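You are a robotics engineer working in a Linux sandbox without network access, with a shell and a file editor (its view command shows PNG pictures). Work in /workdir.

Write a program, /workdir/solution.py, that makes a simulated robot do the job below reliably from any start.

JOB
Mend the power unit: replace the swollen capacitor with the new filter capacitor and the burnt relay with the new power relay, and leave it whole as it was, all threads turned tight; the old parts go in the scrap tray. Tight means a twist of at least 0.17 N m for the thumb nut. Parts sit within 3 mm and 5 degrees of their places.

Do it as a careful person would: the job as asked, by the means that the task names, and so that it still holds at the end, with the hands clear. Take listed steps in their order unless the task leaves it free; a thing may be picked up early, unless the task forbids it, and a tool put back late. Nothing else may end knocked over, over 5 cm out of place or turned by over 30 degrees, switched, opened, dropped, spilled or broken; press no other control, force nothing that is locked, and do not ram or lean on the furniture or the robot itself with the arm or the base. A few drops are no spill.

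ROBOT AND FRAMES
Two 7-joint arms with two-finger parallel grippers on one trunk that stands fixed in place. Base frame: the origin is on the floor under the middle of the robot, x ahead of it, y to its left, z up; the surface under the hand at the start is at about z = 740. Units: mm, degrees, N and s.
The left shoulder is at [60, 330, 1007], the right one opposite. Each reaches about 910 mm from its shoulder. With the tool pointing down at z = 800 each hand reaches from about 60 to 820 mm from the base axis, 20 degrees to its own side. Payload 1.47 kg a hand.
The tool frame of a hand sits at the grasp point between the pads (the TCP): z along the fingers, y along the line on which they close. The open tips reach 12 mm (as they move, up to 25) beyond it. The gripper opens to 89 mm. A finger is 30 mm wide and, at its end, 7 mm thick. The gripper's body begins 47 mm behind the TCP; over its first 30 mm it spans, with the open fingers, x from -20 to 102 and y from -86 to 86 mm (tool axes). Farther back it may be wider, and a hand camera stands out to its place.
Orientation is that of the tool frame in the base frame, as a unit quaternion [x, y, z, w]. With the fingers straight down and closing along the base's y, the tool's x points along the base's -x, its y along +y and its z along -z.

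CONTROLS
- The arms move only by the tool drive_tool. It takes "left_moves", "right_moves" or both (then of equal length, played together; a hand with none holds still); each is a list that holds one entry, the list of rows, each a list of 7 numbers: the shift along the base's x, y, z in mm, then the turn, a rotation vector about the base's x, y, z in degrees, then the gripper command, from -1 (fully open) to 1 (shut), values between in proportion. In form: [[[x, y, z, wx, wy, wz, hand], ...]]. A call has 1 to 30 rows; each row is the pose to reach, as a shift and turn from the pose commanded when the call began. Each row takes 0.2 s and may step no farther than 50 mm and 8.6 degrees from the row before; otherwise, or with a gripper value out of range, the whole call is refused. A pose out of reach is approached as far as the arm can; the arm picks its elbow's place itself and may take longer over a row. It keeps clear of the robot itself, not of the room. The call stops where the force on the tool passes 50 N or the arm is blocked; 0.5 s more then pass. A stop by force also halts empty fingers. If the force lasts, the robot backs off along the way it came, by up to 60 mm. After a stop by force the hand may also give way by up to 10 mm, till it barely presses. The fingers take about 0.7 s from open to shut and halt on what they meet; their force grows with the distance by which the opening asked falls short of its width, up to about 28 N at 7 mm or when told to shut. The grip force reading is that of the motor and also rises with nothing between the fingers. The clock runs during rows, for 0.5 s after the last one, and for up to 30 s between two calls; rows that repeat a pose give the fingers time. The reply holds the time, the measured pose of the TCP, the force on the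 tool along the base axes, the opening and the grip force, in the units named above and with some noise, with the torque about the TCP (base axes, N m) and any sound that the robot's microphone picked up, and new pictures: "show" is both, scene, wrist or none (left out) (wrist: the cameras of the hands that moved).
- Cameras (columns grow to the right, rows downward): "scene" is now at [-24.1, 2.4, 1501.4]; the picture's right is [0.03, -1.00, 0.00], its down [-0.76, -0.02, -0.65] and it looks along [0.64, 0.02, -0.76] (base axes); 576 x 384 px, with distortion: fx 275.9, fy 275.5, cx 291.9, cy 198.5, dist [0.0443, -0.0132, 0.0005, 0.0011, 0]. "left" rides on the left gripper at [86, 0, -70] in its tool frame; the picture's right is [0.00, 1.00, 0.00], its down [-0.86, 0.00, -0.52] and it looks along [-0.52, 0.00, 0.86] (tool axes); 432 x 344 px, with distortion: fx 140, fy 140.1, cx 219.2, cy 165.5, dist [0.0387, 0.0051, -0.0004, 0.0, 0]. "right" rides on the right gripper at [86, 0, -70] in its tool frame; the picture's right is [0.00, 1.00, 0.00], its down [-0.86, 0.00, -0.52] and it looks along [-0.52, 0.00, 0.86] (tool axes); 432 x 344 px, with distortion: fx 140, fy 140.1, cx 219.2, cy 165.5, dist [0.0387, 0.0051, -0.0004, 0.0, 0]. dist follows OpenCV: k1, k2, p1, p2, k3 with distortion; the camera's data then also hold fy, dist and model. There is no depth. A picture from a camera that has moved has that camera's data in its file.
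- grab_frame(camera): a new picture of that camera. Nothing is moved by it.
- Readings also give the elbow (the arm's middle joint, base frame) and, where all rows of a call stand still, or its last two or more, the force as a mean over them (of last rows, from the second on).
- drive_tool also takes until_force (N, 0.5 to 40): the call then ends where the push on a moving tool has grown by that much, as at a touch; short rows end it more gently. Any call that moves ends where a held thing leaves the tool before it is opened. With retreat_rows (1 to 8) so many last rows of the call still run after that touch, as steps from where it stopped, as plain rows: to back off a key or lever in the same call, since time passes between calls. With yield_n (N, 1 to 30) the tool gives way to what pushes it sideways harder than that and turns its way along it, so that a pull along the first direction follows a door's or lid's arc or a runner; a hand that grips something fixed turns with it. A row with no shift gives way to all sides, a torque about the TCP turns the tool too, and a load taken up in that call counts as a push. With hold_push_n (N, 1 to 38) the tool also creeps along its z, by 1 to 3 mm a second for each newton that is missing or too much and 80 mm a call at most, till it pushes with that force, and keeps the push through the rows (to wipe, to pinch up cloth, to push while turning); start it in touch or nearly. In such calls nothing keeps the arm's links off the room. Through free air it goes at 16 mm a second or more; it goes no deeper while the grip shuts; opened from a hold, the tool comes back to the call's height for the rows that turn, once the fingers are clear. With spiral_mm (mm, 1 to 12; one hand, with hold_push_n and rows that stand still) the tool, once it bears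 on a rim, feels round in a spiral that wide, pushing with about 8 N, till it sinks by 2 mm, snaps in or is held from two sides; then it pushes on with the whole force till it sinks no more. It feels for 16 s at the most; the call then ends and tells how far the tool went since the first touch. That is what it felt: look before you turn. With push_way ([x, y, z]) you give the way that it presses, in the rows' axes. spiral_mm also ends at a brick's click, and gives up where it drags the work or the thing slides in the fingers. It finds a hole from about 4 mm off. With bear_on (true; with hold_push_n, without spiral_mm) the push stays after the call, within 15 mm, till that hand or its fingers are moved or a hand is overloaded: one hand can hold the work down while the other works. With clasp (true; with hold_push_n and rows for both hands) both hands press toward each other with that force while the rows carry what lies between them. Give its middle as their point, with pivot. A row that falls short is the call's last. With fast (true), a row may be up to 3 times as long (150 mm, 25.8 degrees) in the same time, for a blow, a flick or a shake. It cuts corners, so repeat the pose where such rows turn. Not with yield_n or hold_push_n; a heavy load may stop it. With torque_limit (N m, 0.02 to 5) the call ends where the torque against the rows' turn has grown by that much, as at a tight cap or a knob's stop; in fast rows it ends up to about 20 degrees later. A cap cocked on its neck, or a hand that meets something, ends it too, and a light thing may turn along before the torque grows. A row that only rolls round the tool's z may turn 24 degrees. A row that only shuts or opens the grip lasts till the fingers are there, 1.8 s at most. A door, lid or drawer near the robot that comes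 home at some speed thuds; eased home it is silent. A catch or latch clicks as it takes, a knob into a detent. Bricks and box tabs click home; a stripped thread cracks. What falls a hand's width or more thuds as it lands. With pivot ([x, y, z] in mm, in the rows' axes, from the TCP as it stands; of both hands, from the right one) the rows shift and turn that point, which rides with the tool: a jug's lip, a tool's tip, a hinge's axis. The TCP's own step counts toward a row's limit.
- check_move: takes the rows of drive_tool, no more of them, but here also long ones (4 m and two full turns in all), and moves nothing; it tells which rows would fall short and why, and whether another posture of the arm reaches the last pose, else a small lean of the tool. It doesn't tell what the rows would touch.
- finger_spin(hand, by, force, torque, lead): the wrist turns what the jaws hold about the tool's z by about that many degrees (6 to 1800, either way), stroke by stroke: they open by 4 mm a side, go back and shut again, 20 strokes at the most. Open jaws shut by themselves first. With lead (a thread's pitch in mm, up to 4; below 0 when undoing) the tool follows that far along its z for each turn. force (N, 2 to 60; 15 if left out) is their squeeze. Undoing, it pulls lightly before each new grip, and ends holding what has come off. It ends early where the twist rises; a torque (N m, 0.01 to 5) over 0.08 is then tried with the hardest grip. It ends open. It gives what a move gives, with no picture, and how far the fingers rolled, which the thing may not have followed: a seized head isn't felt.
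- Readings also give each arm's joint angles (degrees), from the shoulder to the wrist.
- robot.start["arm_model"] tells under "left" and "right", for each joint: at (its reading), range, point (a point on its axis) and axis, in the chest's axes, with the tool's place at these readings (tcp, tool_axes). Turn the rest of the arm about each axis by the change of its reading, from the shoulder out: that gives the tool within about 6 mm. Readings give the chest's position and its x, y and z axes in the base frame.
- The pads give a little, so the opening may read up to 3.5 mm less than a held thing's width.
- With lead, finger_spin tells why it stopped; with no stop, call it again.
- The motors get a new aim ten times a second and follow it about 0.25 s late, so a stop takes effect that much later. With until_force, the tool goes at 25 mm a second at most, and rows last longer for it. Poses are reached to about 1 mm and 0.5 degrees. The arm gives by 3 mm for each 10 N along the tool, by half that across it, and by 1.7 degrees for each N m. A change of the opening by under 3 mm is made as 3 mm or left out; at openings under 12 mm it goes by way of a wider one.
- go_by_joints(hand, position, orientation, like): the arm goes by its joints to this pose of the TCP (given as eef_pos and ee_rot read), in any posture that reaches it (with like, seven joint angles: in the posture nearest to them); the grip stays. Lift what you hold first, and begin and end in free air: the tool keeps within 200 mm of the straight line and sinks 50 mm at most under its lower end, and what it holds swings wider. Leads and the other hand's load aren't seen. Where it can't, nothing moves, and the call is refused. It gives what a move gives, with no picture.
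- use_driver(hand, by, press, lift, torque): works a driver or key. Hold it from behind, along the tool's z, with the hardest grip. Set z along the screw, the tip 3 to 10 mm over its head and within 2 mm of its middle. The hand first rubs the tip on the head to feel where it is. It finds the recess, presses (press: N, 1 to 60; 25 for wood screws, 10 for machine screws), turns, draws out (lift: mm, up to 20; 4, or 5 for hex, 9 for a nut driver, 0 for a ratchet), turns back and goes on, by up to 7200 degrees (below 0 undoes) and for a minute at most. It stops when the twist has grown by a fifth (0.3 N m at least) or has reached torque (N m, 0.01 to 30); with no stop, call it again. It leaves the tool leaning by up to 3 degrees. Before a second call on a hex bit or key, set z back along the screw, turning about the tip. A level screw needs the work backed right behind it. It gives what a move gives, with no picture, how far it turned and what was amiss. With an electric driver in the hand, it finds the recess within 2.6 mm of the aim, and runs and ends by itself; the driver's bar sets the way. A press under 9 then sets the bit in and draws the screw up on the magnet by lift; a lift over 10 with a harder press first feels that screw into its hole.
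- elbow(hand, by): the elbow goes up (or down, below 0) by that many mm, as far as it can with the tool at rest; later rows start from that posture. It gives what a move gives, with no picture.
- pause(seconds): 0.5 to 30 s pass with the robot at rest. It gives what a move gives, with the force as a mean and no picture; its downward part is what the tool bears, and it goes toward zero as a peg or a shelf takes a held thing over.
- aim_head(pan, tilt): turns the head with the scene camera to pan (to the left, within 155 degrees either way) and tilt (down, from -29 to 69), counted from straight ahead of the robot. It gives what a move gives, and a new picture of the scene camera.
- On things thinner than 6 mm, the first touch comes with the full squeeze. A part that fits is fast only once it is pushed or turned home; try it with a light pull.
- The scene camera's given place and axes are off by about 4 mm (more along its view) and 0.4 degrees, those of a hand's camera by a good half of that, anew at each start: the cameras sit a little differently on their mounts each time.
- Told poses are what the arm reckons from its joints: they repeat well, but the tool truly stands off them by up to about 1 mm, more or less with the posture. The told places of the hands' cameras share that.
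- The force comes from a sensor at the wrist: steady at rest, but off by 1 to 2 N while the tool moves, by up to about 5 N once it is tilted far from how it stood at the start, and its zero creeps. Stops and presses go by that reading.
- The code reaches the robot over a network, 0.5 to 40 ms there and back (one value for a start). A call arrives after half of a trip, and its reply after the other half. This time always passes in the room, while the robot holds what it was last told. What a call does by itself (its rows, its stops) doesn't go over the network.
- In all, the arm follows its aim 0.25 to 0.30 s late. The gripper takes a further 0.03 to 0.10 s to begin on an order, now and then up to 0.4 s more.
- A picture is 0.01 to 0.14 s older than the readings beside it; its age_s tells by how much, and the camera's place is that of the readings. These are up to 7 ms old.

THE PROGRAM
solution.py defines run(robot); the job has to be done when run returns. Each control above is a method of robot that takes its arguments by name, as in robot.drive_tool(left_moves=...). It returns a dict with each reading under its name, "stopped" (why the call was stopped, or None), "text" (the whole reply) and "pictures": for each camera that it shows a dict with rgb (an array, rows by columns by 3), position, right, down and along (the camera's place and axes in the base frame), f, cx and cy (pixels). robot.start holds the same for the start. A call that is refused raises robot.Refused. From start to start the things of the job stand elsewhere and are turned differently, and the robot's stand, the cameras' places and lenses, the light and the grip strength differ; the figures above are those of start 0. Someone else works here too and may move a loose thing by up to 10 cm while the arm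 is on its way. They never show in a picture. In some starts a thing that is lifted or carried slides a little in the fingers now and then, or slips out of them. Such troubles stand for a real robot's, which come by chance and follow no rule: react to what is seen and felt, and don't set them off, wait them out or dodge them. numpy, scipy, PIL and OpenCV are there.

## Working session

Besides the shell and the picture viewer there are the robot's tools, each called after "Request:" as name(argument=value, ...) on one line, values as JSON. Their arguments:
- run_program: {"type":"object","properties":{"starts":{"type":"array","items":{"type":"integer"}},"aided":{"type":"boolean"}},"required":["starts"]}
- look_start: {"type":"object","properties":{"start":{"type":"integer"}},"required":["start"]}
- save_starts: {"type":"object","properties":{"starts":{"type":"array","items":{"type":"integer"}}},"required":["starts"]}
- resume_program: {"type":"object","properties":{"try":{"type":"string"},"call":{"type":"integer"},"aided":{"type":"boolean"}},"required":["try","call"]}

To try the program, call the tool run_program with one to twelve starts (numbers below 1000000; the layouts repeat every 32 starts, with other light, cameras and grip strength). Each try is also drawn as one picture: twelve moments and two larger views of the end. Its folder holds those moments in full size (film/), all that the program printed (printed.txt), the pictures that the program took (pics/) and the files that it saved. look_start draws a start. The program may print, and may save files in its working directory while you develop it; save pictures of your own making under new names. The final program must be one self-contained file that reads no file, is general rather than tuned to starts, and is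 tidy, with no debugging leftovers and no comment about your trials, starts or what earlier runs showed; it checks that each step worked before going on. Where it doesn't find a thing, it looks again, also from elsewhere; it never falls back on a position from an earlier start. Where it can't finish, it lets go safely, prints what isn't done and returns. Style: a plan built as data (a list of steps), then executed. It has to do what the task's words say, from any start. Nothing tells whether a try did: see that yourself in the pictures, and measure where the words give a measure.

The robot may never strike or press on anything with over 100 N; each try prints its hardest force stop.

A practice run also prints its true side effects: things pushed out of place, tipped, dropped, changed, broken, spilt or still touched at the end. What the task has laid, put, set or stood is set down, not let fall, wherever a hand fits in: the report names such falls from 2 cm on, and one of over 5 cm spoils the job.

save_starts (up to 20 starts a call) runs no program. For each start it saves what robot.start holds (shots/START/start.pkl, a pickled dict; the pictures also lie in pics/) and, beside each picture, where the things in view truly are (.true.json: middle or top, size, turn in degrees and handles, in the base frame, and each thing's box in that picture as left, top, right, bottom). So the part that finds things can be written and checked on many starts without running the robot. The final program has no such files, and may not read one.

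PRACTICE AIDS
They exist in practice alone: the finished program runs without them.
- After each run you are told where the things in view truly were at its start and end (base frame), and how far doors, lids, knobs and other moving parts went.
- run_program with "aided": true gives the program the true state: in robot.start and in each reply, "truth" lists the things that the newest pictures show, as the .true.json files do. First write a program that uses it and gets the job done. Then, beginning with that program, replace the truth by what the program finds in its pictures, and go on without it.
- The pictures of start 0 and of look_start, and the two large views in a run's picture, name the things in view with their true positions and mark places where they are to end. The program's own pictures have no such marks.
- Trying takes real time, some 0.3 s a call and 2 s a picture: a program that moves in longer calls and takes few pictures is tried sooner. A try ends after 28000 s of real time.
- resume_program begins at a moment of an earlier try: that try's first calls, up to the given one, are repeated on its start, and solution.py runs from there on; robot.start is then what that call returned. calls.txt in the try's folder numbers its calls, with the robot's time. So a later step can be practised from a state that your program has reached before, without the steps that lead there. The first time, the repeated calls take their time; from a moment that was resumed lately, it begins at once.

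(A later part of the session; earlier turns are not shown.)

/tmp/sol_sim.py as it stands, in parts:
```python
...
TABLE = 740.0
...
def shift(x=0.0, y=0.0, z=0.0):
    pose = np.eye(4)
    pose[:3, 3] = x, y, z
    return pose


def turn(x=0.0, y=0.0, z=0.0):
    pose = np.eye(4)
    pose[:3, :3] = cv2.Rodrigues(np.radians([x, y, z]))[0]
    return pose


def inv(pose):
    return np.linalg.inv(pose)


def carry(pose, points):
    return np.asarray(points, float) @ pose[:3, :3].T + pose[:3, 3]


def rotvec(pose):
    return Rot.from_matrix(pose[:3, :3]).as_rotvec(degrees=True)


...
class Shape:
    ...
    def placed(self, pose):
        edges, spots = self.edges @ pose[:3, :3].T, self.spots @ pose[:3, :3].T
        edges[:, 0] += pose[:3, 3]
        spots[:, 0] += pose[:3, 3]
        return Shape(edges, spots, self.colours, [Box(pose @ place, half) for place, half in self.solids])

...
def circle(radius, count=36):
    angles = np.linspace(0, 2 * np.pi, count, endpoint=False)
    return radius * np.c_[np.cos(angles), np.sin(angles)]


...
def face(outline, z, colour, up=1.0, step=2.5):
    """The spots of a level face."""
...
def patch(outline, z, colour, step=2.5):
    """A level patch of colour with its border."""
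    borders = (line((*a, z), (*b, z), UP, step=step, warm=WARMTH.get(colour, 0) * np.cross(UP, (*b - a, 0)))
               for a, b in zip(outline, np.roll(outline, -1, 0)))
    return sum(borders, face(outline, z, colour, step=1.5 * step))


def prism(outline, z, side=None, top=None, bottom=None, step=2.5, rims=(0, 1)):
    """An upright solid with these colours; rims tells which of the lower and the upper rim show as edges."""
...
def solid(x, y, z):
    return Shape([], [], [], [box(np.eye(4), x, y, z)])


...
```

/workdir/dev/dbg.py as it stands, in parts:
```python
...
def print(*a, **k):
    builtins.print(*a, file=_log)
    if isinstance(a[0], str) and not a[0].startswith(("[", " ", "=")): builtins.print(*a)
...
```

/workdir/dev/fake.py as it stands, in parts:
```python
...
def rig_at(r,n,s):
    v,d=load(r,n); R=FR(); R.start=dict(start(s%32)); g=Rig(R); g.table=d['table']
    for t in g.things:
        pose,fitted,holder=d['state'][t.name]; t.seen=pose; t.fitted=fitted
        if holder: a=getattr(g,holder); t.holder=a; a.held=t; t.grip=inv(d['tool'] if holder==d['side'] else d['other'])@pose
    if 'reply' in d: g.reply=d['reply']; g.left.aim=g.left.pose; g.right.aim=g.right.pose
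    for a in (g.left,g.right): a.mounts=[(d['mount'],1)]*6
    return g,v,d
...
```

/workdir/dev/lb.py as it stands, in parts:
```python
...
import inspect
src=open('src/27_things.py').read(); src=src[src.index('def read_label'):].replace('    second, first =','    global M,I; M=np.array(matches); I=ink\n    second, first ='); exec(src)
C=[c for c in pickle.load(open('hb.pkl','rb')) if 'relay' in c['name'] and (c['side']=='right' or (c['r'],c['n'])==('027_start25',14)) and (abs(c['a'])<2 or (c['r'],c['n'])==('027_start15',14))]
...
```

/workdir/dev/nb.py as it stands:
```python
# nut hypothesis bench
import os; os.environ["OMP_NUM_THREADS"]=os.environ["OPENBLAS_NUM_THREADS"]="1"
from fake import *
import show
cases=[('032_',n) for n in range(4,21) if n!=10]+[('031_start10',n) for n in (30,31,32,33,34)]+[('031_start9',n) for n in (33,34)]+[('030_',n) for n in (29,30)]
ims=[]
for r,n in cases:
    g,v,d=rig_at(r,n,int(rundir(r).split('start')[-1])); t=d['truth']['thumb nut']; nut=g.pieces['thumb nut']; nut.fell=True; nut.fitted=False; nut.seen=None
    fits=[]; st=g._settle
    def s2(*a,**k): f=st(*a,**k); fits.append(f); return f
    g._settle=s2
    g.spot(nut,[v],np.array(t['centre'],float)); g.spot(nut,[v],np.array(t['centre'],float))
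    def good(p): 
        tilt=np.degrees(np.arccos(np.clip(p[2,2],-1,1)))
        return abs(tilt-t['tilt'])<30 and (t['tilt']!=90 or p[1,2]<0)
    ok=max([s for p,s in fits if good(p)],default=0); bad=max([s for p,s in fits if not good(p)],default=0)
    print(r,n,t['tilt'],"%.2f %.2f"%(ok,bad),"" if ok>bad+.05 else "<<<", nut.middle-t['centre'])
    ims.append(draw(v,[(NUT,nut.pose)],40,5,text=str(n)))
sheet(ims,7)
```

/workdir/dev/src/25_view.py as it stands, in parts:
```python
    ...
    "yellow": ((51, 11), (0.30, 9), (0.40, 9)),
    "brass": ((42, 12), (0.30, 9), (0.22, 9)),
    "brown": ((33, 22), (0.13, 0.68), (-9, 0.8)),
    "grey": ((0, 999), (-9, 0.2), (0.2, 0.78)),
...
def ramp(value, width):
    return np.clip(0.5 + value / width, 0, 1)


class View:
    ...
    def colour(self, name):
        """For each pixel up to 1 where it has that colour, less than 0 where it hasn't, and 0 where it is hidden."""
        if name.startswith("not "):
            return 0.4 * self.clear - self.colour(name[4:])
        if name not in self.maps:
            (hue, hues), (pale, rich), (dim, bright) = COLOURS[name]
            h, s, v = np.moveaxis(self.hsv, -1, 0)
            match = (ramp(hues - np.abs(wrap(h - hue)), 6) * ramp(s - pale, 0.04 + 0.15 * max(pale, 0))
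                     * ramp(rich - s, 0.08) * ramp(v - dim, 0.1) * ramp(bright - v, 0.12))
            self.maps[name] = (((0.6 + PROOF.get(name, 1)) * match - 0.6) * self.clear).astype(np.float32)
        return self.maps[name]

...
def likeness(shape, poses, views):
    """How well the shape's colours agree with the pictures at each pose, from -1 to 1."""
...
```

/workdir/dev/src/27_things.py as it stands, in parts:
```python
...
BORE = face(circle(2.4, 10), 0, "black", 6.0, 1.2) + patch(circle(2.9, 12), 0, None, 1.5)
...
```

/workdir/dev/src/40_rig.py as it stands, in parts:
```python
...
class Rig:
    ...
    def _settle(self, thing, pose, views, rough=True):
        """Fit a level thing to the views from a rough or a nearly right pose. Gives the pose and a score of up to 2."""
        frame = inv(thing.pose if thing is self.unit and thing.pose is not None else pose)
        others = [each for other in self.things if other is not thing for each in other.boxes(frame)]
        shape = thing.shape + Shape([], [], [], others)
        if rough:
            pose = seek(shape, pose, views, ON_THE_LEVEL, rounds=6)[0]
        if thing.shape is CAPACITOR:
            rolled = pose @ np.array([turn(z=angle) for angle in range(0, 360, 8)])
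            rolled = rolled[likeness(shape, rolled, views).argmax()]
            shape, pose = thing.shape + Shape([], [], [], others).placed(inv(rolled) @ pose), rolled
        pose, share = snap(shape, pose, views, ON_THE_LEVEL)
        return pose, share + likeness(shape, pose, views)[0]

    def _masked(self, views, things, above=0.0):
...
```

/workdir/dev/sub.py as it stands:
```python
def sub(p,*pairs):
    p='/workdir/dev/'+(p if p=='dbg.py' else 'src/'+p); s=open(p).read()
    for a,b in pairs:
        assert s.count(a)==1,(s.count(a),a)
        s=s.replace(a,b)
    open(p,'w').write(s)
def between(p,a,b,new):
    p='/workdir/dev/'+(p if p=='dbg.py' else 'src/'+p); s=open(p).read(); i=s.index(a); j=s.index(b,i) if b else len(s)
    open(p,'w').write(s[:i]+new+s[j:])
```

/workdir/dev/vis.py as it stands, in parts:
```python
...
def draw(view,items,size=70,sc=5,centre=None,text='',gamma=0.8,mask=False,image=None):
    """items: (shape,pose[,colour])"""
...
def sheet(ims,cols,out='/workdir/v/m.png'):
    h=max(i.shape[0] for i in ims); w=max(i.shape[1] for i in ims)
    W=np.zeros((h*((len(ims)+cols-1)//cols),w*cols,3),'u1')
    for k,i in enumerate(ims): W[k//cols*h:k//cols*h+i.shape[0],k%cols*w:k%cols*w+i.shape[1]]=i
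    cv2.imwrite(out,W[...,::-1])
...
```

View /workdir/v/m.png

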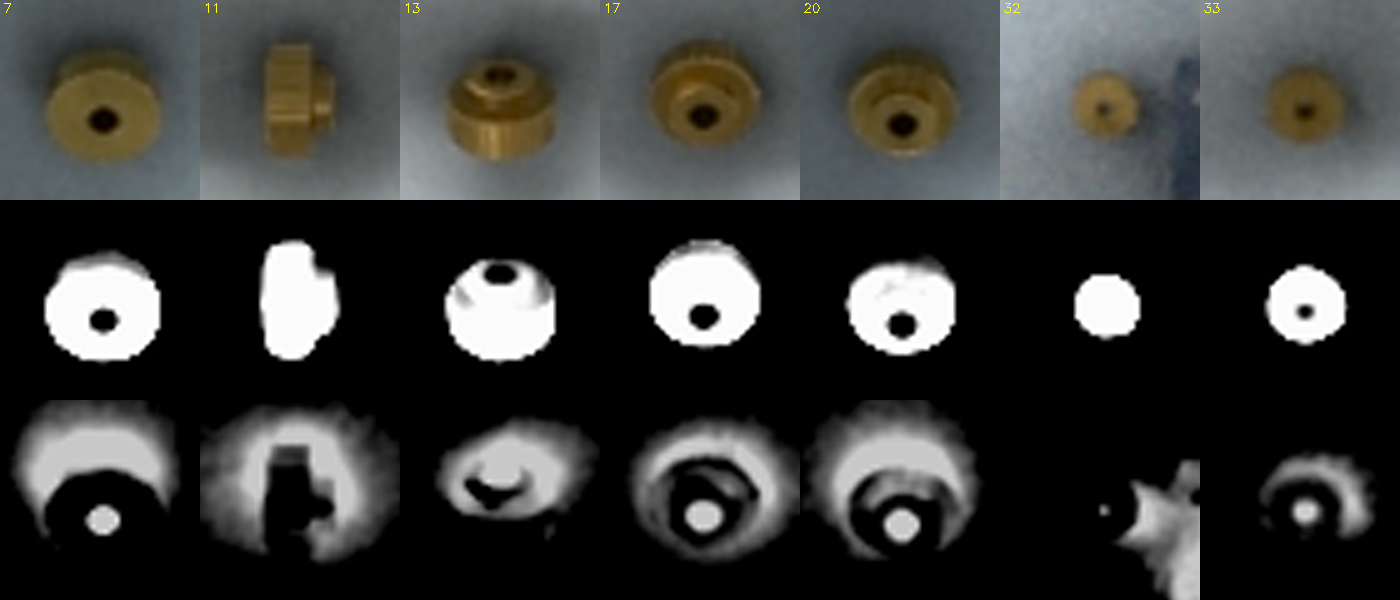

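```bash
cd /workdir/dev; python3 - <<'E'
from sub import *
between('27_things.py','BORE =','VENTS','''BORE = face(circle(2.4, 10), 0, "bore", 6.0, 1.2) + patch(circle(2.9, 20), 0, None)
NUT = sum((solid((-10.6, 10.6), (-4.4, 4.4), (4, 13)).placed(turn(z=angle)) for angle in (0, 45, 90, 135)),
          prism(circle(11, 28), (4, 13), "brass", "brass", "brass", step=2)
          + prism(circle(6.5, 12), (0, 4), "brass", None, None, 3, (0,))
          + BORE.placed(shift(z=13)) + BORE.placed(turn(x=180)))
''')
sub('25_view.py',('''    "brass": ((42, 12), (0.30, 9), (0.22, 9)),
''','''    "brass": ((42, 12), (0.30, 9), (0.15, 9)),
    "bore": ((30, 35), (0.40, 9), (-9, 0.72)),
'''),('''            match = (ramp(hues''','''            if name == "bore":
                v = v / np.maximum(cv2.morphologyEx(v, cv2.MORPH_CLOSE, np.ones((11, 11))), 1e-3)
            match = (ramp(hues'''))
sub('40_rig.py',('''        return pose, share + likeness(shape, pose, views)[0]
''','''        sunk = TABLE - 0.5 - carry(pose, shape.edges[:, 0])[:, 2].min()
        return pose, share + likeness(shape, pose, views)[0] - 0.08 * max(sunk, 0) * isinstance(thing, Piece)
'''))
E
python3 nb.py
```

```text
032_ 4 0 1.57 1.27  [-1.47 -0.26  1.37]
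032_ 5 0 1.58 1.32  [-0.04 -1.55  1.29]
032_ 6 0 1.54 1.27  [-0.42  1.29  1.32]
032_ 7 0 1.49 1.25  [ 0.69 -0.29  0.72]
032_ 8 0 1.62 1.48  [ 0.1  -0.44  0.7 ]
032_ 9 0 1.74 1.37  [-1.15 -0.14  0.83]
032_ 11 90 1.09 1.14 <<< [-1.09 -1.88  0.56]
032_ 12 90 1.68 1.29  [-0.06 -0.35  0.88]
032_ 13 90 1.56 1.45  [-0.2   0.88  0.89]
032_ 14 90 1.51 1.30  [-1.23  0.03  0.28]
032_ 15 90 1.64 1.70 <<< [91.78 -3.77 29.27]
032_ 16 90 1.46 1.28  [0.01 0.08 0.18]
032_ 17 180 1.52 1.35  [-1.85  0.46  1.46]
032_ 18 180 1.53 1.39  [-0.5  -0.97  1.15]
032_ 19 180 1.53 1.39  [-0.45  0.75  1.04]
032_ 20 180 1.38 1.24  [0.23 0.27 0.86]
031_start10 30 0 1.74 1.53  [-0.33  0.97  0.67]
031_start10 31 0 1.75 1.42  [-0.48  0.77  0.39]
031_start10 32 0 1.59 1.48  [0.73 0.62 0.52]
031_start10 33 0 1.71 1.56  [0.1  0.42 0.78]
031_start10 34 0 1.72 1.39  [ 0.43 -0.21  0.88]
031_start9 33 0 1.64 1.47  [-0.14 -0.16  0.77]
031_start9 34 0 1.69 1.30  [-0.7  -0.08  0.7 ]
030_ 29 0 1.75 1.58  [-1.59 -0.59  0.85]
030_ 30 0 1.74 1.43  [-1.66 -0.34  0.95]
```

```bash
cd /workdir/dev; cat > /tmp/t.py <<'E'
import sys; sys.path.insert(0,'/workdir/dev')
from fake import *
g,v,d=rig_at('032_',11,15); t=d['truth']['thumb nut']; nut=g.pieces['thumb nut']; nut.fell=True; nut.fitted=False; nut.seen=None
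P=shift(*t['centre'])@turn(x=90)@shift(z=-6.5)
ims=[]
for rough in (False,True):
    p,s=g._settle(nut,P,[v],rough); print(s,likeness(NUT,p,[v]),rotvec(p@inv(P))); ims.append(draw(v,[(NUT,p)],40,8))
for a in range(-30,31,5):
    Q=shift(*t['centre'])@turn(z=a)@turn(x=90)@shift(z=-6.5); print(a,likeness(NUT,np.array([Q,P]),[v]))
sheet(ims,4)
E
python3 /tmp/t.py; cat /tmp/r3.txt | cut -d' ' -f4 | sort | uniq -c; grep "FAIL\|{" /tmp/r3.txt | sed 's/  */ /g' | cut -c1-300
```

```text
1.5151131071573158 [0.98] [-0.  -0.  -0.4]
1.316224943669818 [0.9] [ 0.28  0.06 15.16]
-30 [0.76 0.72]
-25 [0.79 0.76]
-20 [0.83 0.8 ]
-15 [0.89 0.86]
-10 [0.96 0.93]
-5 [0.99 0.99]
0 [0.99 0.99]
5 [0.97 0.93]
10 [0.94 0.86]
15 [0.89 0.81]
20 [0.83 0.76]
25 [0.74 0.72]
30 [0.67 0.69]
      1 FAIL
     31 ok
8 2 0 ok | 291 calls 18s | DROP guard h73 -> rel [ -85. -168.] up [0. 0. 1.] | {('take the guard off', 'left', 'guard', 'withdraw'): -4}
8 2 1 ok | 337 calls 49s | DROP guard h28 -> rel [-110. -177.] up [ 0. -1. 0.]; laid guard:tip [-140. 35.]x2 | {('take the guard off', 'left', 'guard', 'withdraw'): -7}
8 9 0 ok | 106 calls 16s | DROP guard h26 -> rel [-114. -158.] up [ 0. -1. 0.]; laid guard:tip [-140. 50.]; laid guard:tip [-140. 35.] | {('put the guard back', 'left', 'guard', 'withdraw'): -7}
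10 2 1 ok | 368 calls 30s | DROP guard h29 -> rel [ -64. -155.] up [-1. 0. 0.]; laid filter ca:move [-140. 170.]; laid guard:move [-140. 35.]; laid guard:tip [-140. 35.] | {('take the guard off', 'left', 'guard', 'withdraw'): -9}
10 4 1 FAIL 6 attempts went wrong | 725 calls 84s | DROP swollen capacitor h57 -> rel [110. -69.] up [0. 0. 1.]; drag swollen capacitorx6; laid swollen c:move [-140. 170.]x24 | the swollen capacitor won't come to lie well 
```

```bash
cd /workdir; ls dev dev/src; wc -l dev/src/*.py; pgrep -af rec.py; grep -c . /tmp/r3.txt; grep FAIL /tmp/r3.txt | cut -c1-200
```

```text
dev:
avg.py
ba.py
build.sh
cat.pkl
dbg.py
ds.py
e1.py
e2.py
e3.py
e4.py
e5.py
e6.py
e7.py
e8.py
e9.py
ec.py
ef.py
fake.py
geo.py
hb.pkl
hb.py
hb2.pkl
hb2.py
hb3.py
hb4.py
hb5.py
kin.py
layouts.pkl
lb.py
lg.sh
lib0.py
mont.py
nb.py
parts.py
quick.py
rec.py
recall.sh
resume.py
sb.pkl
sb.py
sb2.py
show.py
sim.py
simall.sh
src
src_v1
src_v2
src_v3
src_v4
src_v5a
src_v6
sub.py
t1.py
t10.py
t11.py
t12.py
t13.py
t14.py
t15.py
t16.py
t2.py
t3.py
t4.py
t5.py
t6.py
t7.py
t8.py
t9.py
truth.py
u1.py
u2.py
ub.py
vis.py
x1.py
x2.py
x3.py
x_peck.py

dev/src:
10_base.py
20_chain.py
22_shapes.py
25_view.py
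27_things.py
30_arm.py
40_rig.py
50_skills.py
90_plan.py
   119 dev/src/10_base.py
   117 dev/src/20_chain.py
   115 dev/src/22_shapes.py
   294 dev/src/25_view.py
   259 dev/src/27_things.py
   340 dev/src/30_arm.py
   242 dev/src/40_rig.py
   414 dev/src/50_skills.py
   173 dev/src/90_plan.py
  2073 total
34
10 4 1 FAIL 6 attempts went wrong | 725 calls 84s | DROP swollen capacitor h57 -> rel [110. -69.] up [0. 0. 1.]; drag swollen capacitorx6; laid swollen c:move [-140.  170.]x24 | the swollen capacitor 
```

```bash
cd /workdir/dev/src; cat 10_base.py 20_chain.py 22_shapes.py
```

```text
"""Mend the power unit: swap its capacitor and its relay, then close it up again.

The right hand opens the unit, pulls the old parts and plugs in the new ones.
The new parts lie on their sides, so the left hand lifts each one by its pin end
and offers it to the right hand, which takes it by the head.

Lengths are in mm, angles in degrees, forces in N; poses are 4 x 4 matrices.
"""
import copy
import itertools
from collections import namedtuple

import cv2
import numpy as np
from scipy.spatial.distance import cdist
from scipy.spatial.transform import Rotation as Rot

TABLE = 740.0


class Failed(Exception):
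    """A step that can't be finished."""


class Slipped(Exception):
    """An attempt that went wrong in a way that a fresh attempt may mend."""


# ---------------------------------------------------------------- poses

def shift(x=0.0, y=0.0, z=0.0):
    pose = np.eye(4)
    pose[:3, 3] = x, y, z
    return pose


def turn(x=0.0, y=0.0, z=0.0):
    pose = np.eye(4)
    pose[:3, :3] = cv2.Rodrigues(np.radians([x, y, z]))[0]
    return pose


def inv(pose):
    return np.linalg.inv(pose)


def carry(pose, points):
    return np.asarray(points, float) @ pose[:3, :3].T + pose[:3, 3]


def rotvec(pose):
    return Rot.from_matrix(pose[:3, :3]).as_rotvec(degrees=True)


def heading(vector):
    return float(np.degrees(np.arctan2(vector[1], vector[0])))


def wrap(angle, period=360.0):
    return (angle + period / 2) % period - period / 2


def unit_vector(vector):
    vector = np.asarray(vector, float)
    return vector / np.maximum(np.linalg.norm(vector, axis=-1, keepdims=True), 1e-9)


def flat(x, y, z=TABLE, yaw=0.0):
    """The pose of a level thing."""
    return shift(x, y, z) @ turn(z=yaw)


FINGERS_DOWN = turn(y=180)


def over(x, y, z, yaw=0.0):
    """A tool pose with the fingers down; at yaw 0 the camera is on the robot's side."""
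    return flat(x, y, z, yaw) @ FINGERS_DOWN


def raised(pose, by):
    return shift(z=by) @ pose


def at_height(pose, z):
    return raised(pose, z - pose[2, 3])


def apart(first, second):
    return float(np.linalg.norm((first - second)[:3, 3]))


def aligning(start, end):
    """The least turn that takes one direction into another."""
    axis = np.cross(start, end)
    return turn(*unit_vector(axis) * np.degrees(np.arctan2(np.linalg.norm(axis), np.dot(start, end))))


UP = np.array([0.0, 0.0, 1.0])
LEVEL = np.eye(4)
Box = namedtuple("Box", "pose half")


def box(pose, x, y, z):
    """The box that spans these ranges in the frame of the pose."""
    low, high = np.array([x, y, z], float).T
    return Box(pose @ shift(*(low + high) / 2), (high - low) / 2)


def distance_to(boxes, points):
    """The signed distance from each point to the nearest of the boxes."""
    nearest = np.full(points.shape[:-1], 1e4)
    for pose, half in boxes:
        beyond = np.abs((points - pose[:3, 3]) @ pose[:3, :3]) - half
        gap = np.linalg.norm(np.maximum(beyond, 0), axis=-1) + np.minimum(beyond.max(-1), 0)
        nearest = np.minimum(nearest, gap)
    return nearest


# ---------------------------------------------------------------- arm geometry

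OPEN = 89.0
FINGER_HALF = 15.0
LINKS = 10


def tip_reach(width):
    """How far the fingertips stand beyond the TCP at this opening."""
    return float(np.interp(width, [0, 22, 36, 45, 60, 75, 89], [24.6, 25.4, 24.7, 23.7, 21.1, 17.2, 12.3]))


def hand_balls(width):
    """Balls (x, y, z, radius) in the tool frame that cover the fingers, the body and the camera."""
    tip, half = tip_reach(width), width / 2
    balls = [(0, 0, -140, 48), (-36, 0, -100, 27), (86, 0, -70, 26), (50, 0, -100, 24)]
    for side in (-1, 1):
        balls += [(x, side * (half + 4), tip - back, 4.5) for x in (-11, 0, 11) for back in (4.5, 12, 20, 28, 36)]
        balls += [(x, side * (half + 8), tip - back, 5.5) for x in (-5, 5) for back in (19, 28, 36)]
        balls += [(0, side * (half + 10), tip - 46, 14), (0, side * (half + 24), tip - 63, 19),
                  (0, side * 24, -80, 33), (0, side * 20, -112, 38)]
    return np.array(balls, float)


class Chain:
    """The joints of one arm. Its methods take many postures at once, one to a row."""

    def __init__(self, start, side):
        model = start["arm_model"][side]
        chest = np.eye(4)
        chest[:3, :3], chest[:3, 3] = np.array(start["chest axes"]).T, start["chest position"]
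        self.zero = np.array(model["at"])
        self.low, self.high = np.array(model["range"]).T
        self.points = carry(chest, model["point"])
        self.axes = unit_vector(model["axis"]) @ chest[:3, :3].T
        self.tool = np.eye(4)
        self.tool[:3, :3] = Rot.from_matrix(np.array(model["tool_axes"]).T).as_matrix()
        self.tool[:3, 3] = model["tcp"]
        self.tool = chest @ self.tool
        self.cross = np.array([np.cross(np.eye(3), axis) for axis in self.axes])

    def forward(self, postures):
        """The tool poses, and the points and axes of the joints."""
        angles = np.radians(np.atleast_2d(postures) - self.zero)[..., None, None]
        turns = np.eye(3) + np.sin(angles) * self.cross + (1 - np.cos(angles)) * (self.cross @ self.cross)
        links = np.tile(np.eye(4), turns.shape[:2] + (1, 1))
        links[..., :3, :3] = turns
        links[..., :3, 3] = self.points - np.einsum("njab,jb->nja", turns, self.points)
        for joint in range(1, 7):
            links[:, joint] = links[:, joint - 1] @ links[:, joint]
        points = np.einsum("njab,jb->nja", links[..., :3, :3], self.points) + links[..., :3, 3]
        axes = np.einsum("njab,jb->nja", links[..., :3, :3], self.axes)
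        return links[:, 6] @ self.tool, points, axes

    def _toward(self, postures, pose, damping):
        """The least change of the joints that leads toward the pose, and how far off the tool is."""
        tools, points, axes = self.forward(postures)
        lever = 200.0
        jacobian = np.concatenate([np.cross(axes, tools[:, None, :3, 3] - points), lever * axes], -1)
        off = np.c_[pose[..., :3, 3] - tools[:, :3, 3],
                    lever * Rot.from_matrix(pose[..., :3, :3] @ tools[:, :3, :3].transpose(0, 2, 1)).as_rotvec()]
        normal = jacobian.transpose(0, 2, 1) @ jacobian + damping ** 2 * np.eye(6)
        change = (jacobian @ np.linalg.solve(normal, off[..., None]))[..., 0]
        return np.degrees(change), np.linalg.norm(off, axis=1)

    def postures(self, pose, near):
        """A spread of postures that reach the pose, with the elbow above the wrist's line and the forearm not turned over."""
        bearing = heading(pose[:3, 3] - self.points[0]) * np.sign(self.axes[0, 2])
        found = np.array([near] + [[bearing - 0.6 * swivel, 35, swivel, 90, wrist, 70, near[6]]
                                   for swivel in range(-120, 121, 15) for wrist in (-70, 0, 70)], float)
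        for _ in range(28):
            change, off = self._toward(found, pose, 8.0)
            found += change * np.minimum(1, 25 / (np.abs(change).max(1, keepdims=True) + 1e-9))
        found = wrap(found)
        return found[(off < 0.5) & (self.play(found) > 3) & (np.abs(found[:, 4]) < 125)]

    def follow(self, postures, poses):
        """The postures that the controller passes while the tool moves through these poses."""
        postures, path = np.atleast_2d(postures).astype(float), []
        for pose in poses:
            for _ in range(2):
                change, off = self._toward(postures, pose, 2.0)
                postures = postures + np.clip(change, -15, 15)
            path.append(np.where(off[:, None] < 3, postures, self.high))
        return np.stack(path, 1)

    def play(self, postures):
        """How far the joint nearest to its end is from that end."""
        return np.minimum(postures - self.low, self.high - postures).min(-1)

    def balls(self, postures, hand):
        """The middles and radii of balls that cover the arm: LINKS of them, then the given ones of the hand."""
        tools, points, axes = self.forward(postures)
        shoulder, elbow, wrist, flange = points[:, 0], points[:, 3], points[:, 5], points[:, 6]
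        forearm = axes[:, 4] * np.sign(np.sum(axes[:, 4] * (wrist - elbow), 1, keepdims=True))
        links = [((shoulder + elbow) / 2, 68), (elbow - 20 * axes[:, 3], 55), (elbow + 68 * axes[:, 3], 58),
                 (wrist - 325 * forearm + 30 * axes[:, 3], 55), (wrist - 220 * forearm, 55),
                 (wrist - 140 * forearm, 52), (wrist - 25 * forearm + 50 * axes[:, 5], 48),
                 (wrist - 25 * forearm - 50 * axes[:, 5], 48), (flange - 110 * tools[:, :3, 2], 55),
                 (flange - 40 * tools[:, :3, 2], 50)]
        held = hand[:, :3] @ tools[:, :3, :3].transpose(0, 2, 1) + tools[:, None, :3, 3]
        middles = np.concatenate([np.stack([middle for middle, _ in links], 1), held], 1)
        return middles, np.r_[[radius for _, radius in links], hand[:, 3]]


def poses_between(first, last, step=15.0, angle=6.0, least=1):
    """Poses along the straight way from one pose to another, without the first."""
    way, spin = last[:3, 3] - first[:3, 3], rotvec(last @ inv(first))
    count = max(least, int(np.ceil(max(np.linalg.norm(way) / step, np.linalg.norm(spin) / angle) - 1e-6)))
    poses = []
    for share in np.arange(1, count + 1) / count:
        pose = turn(*spin * share) @ first
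        pose[:3, 3] = first[:3, 3] + way * share
        poses.append(pose)
    return poses


# ---------------------------------------------------------------- shapes

class Shape:
    """What a camera sees of a thing.

    edges: rows of (point, direction, normal of one face, normal of the other face, way to the redder side).
    spots: rows of (point, normal times area), each with the name of its colour.
    solids: boxes that hide what lies behind them.
    """

    def __init__(self, edges, spots, colours, solids=()):
        self.edges, self.spots = np.reshape(edges, (-1, 5, 3)), np.reshape(spots, (-1, 2, 3))
        self.colours, self.solids = np.array(colours, str), list(solids)

    def __add__(self, other):
        return Shape(np.vstack([self.edges, other.edges]), np.vstack([self.spots, other.spots]),
                     np.r_[self.colours, other.colours], self.solids + other.solids)

    def placed(self, pose):
        edges, spots = self.edges @ pose[:3, :3].T, self.spots @ pose[:3, :3].T
        edges[:, 0] += pose[:3, 3]
        spots[:, 0] += pose[:3, 3]
        return Shape(edges, spots, self.colours, [Box(pose @ place, half) for place, half in self.solids])

    def edges_only(self):
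        return Shape(self.edges, [], [])

    @property
    def middle(self):
        return self.edges[:, 0].mean(0)


NOTHING = Shape([], [], [])
# Whether a colour is redder (1) or bluer (-1) than what usually lies beside it.
WARMTH = {"blue": -1, "slate": -1, "orange": 1, "red": 1, "yellow": 1, "brass": 1, "cream": 1, "silver": 1}


def rectangle(x, y):
    return np.array([[x[0], y[0]], [x[1], y[0]], [x[1], y[1]], [x[0], y[1]]], float)


def square(half):
    return rectangle((-half, half), (-half, half))


def circle(radius, count=36):
    angles = np.linspace(0, 2 * np.pi, count, endpoint=False)
    return radius * np.c_[np.cos(angles), np.sin(angles)]


def shares(length, step):
    count = max(1, round(length / step))
    return (np.arange(count) + 0.5) / count


def line(start, end, normal, other=(0, 0, 0), step=2.5, warm=(0, 0, 0)):
    """An edge between faces with these normals; with one normal, a border painted on that face."""
    start, way = np.array(start, float), np.subtract(end, start)
    return Shape([[start + share * way, unit_vector(way), normal, other, warm]
                  for share in shares(np.linalg.norm(way), step)], [], [])


def face(outline, z, colour, up=1.0, step=2.5):
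    """The spots of a level face."""
    low, size = outline.min(0), np.ptp(outline, axis=0)
    grid = [low + size * (a, b) for a in shares(size[0], step) for b in shares(size[1], step)]
    spots = [[(*point, z), (0, 0, up * size.prod() / len(grid))] for point in grid
             if colour and cv2.pointPolygonTest(outline.astype(np.float32), tuple(point), False) > 0]
    return Shape([], spots, [colour] * len(spots))


def patch(outline, z, colour, step=2.5):
    """A level patch of colour with its border."""
    borders = (line((*a, z), (*b, z), UP, step=step, warm=WARMTH.get(colour, 0) * np.cross(UP, (*b - a, 0)))
               for a, b in zip(outline, np.roll(outline, -1, 0)))
    return sum(borders, face(outline, z, colour, step=1.5 * step))


def prism(outline, z, side=None, top=None, bottom=None, step=2.5, rims=(0, 1)):
    """An upright solid with these colours; rims tells which of the lower and the upper rim show as edges."""
    shape = face(outline, z[1], top, 1.0, 1.5 * step) + face(outline, z[0], bottom, -1.0, 1.5 * step)
    ends, cold = np.roll(outline, -1, 0), -WARMTH.get(side, 0)
    normals = unit_vector(np.c_[(ends - outline)[:, ::-1] * (1, -1), np.zeros(len(ends))])
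    for a, b, normal, before in zip(outline, ends, normals, np.roll(normals, 1, 0)):
        shape += line((*a, z[0]), (*a, z[1]), normal, before, step, cold * (normal + before))
        for rim in rims:
            lid = (2 * rim - 1) * UP
            shape += line((*a, z[rim]), (*b, z[rim]), normal, lid, step, cold * (normal + lid))
        wide, high = np.linalg.norm(b - a), z[1] - z[0]
        grid = [(*(a + (b - a) * s), z[0] + high * t) for s in shares(wide, 2 * step) for t in shares(high, 2 * step)]
        if side:
            shape += Shape([], [[point, normal * wide * high / len(grid)] for point in grid], [side] * len(grid))
    return shape


def solid(x, y, z):
    return Shape([], [], [], [box(np.eye(4), x, y, z)])


def corners(of):
    signs = np.array([[x, y, z] for x in (-1, 1) for y in (-1, 1) for z in (-1, 1)])
    return carry(of.pose, signs * of.half)


def hidden(points, eye, boxes):
    """Which points lie behind one of the boxes."""
    behind = np.zeros(len(points), bool)
    for pose, half in boxes:
        start = (eye - pose[:3, 3]) @ pose[:3, :3]
        way = (points - eye) @ pose[:3, :3] + 1e-9
        cuts = np.stack([(0.6 - half - start) / way, (half - 0.6 - start) / way])
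        behind |= np.maximum(cuts.min(0).max(1), 0) < np.minimum(cuts.max(0).min(1), 1)
    return behind
```

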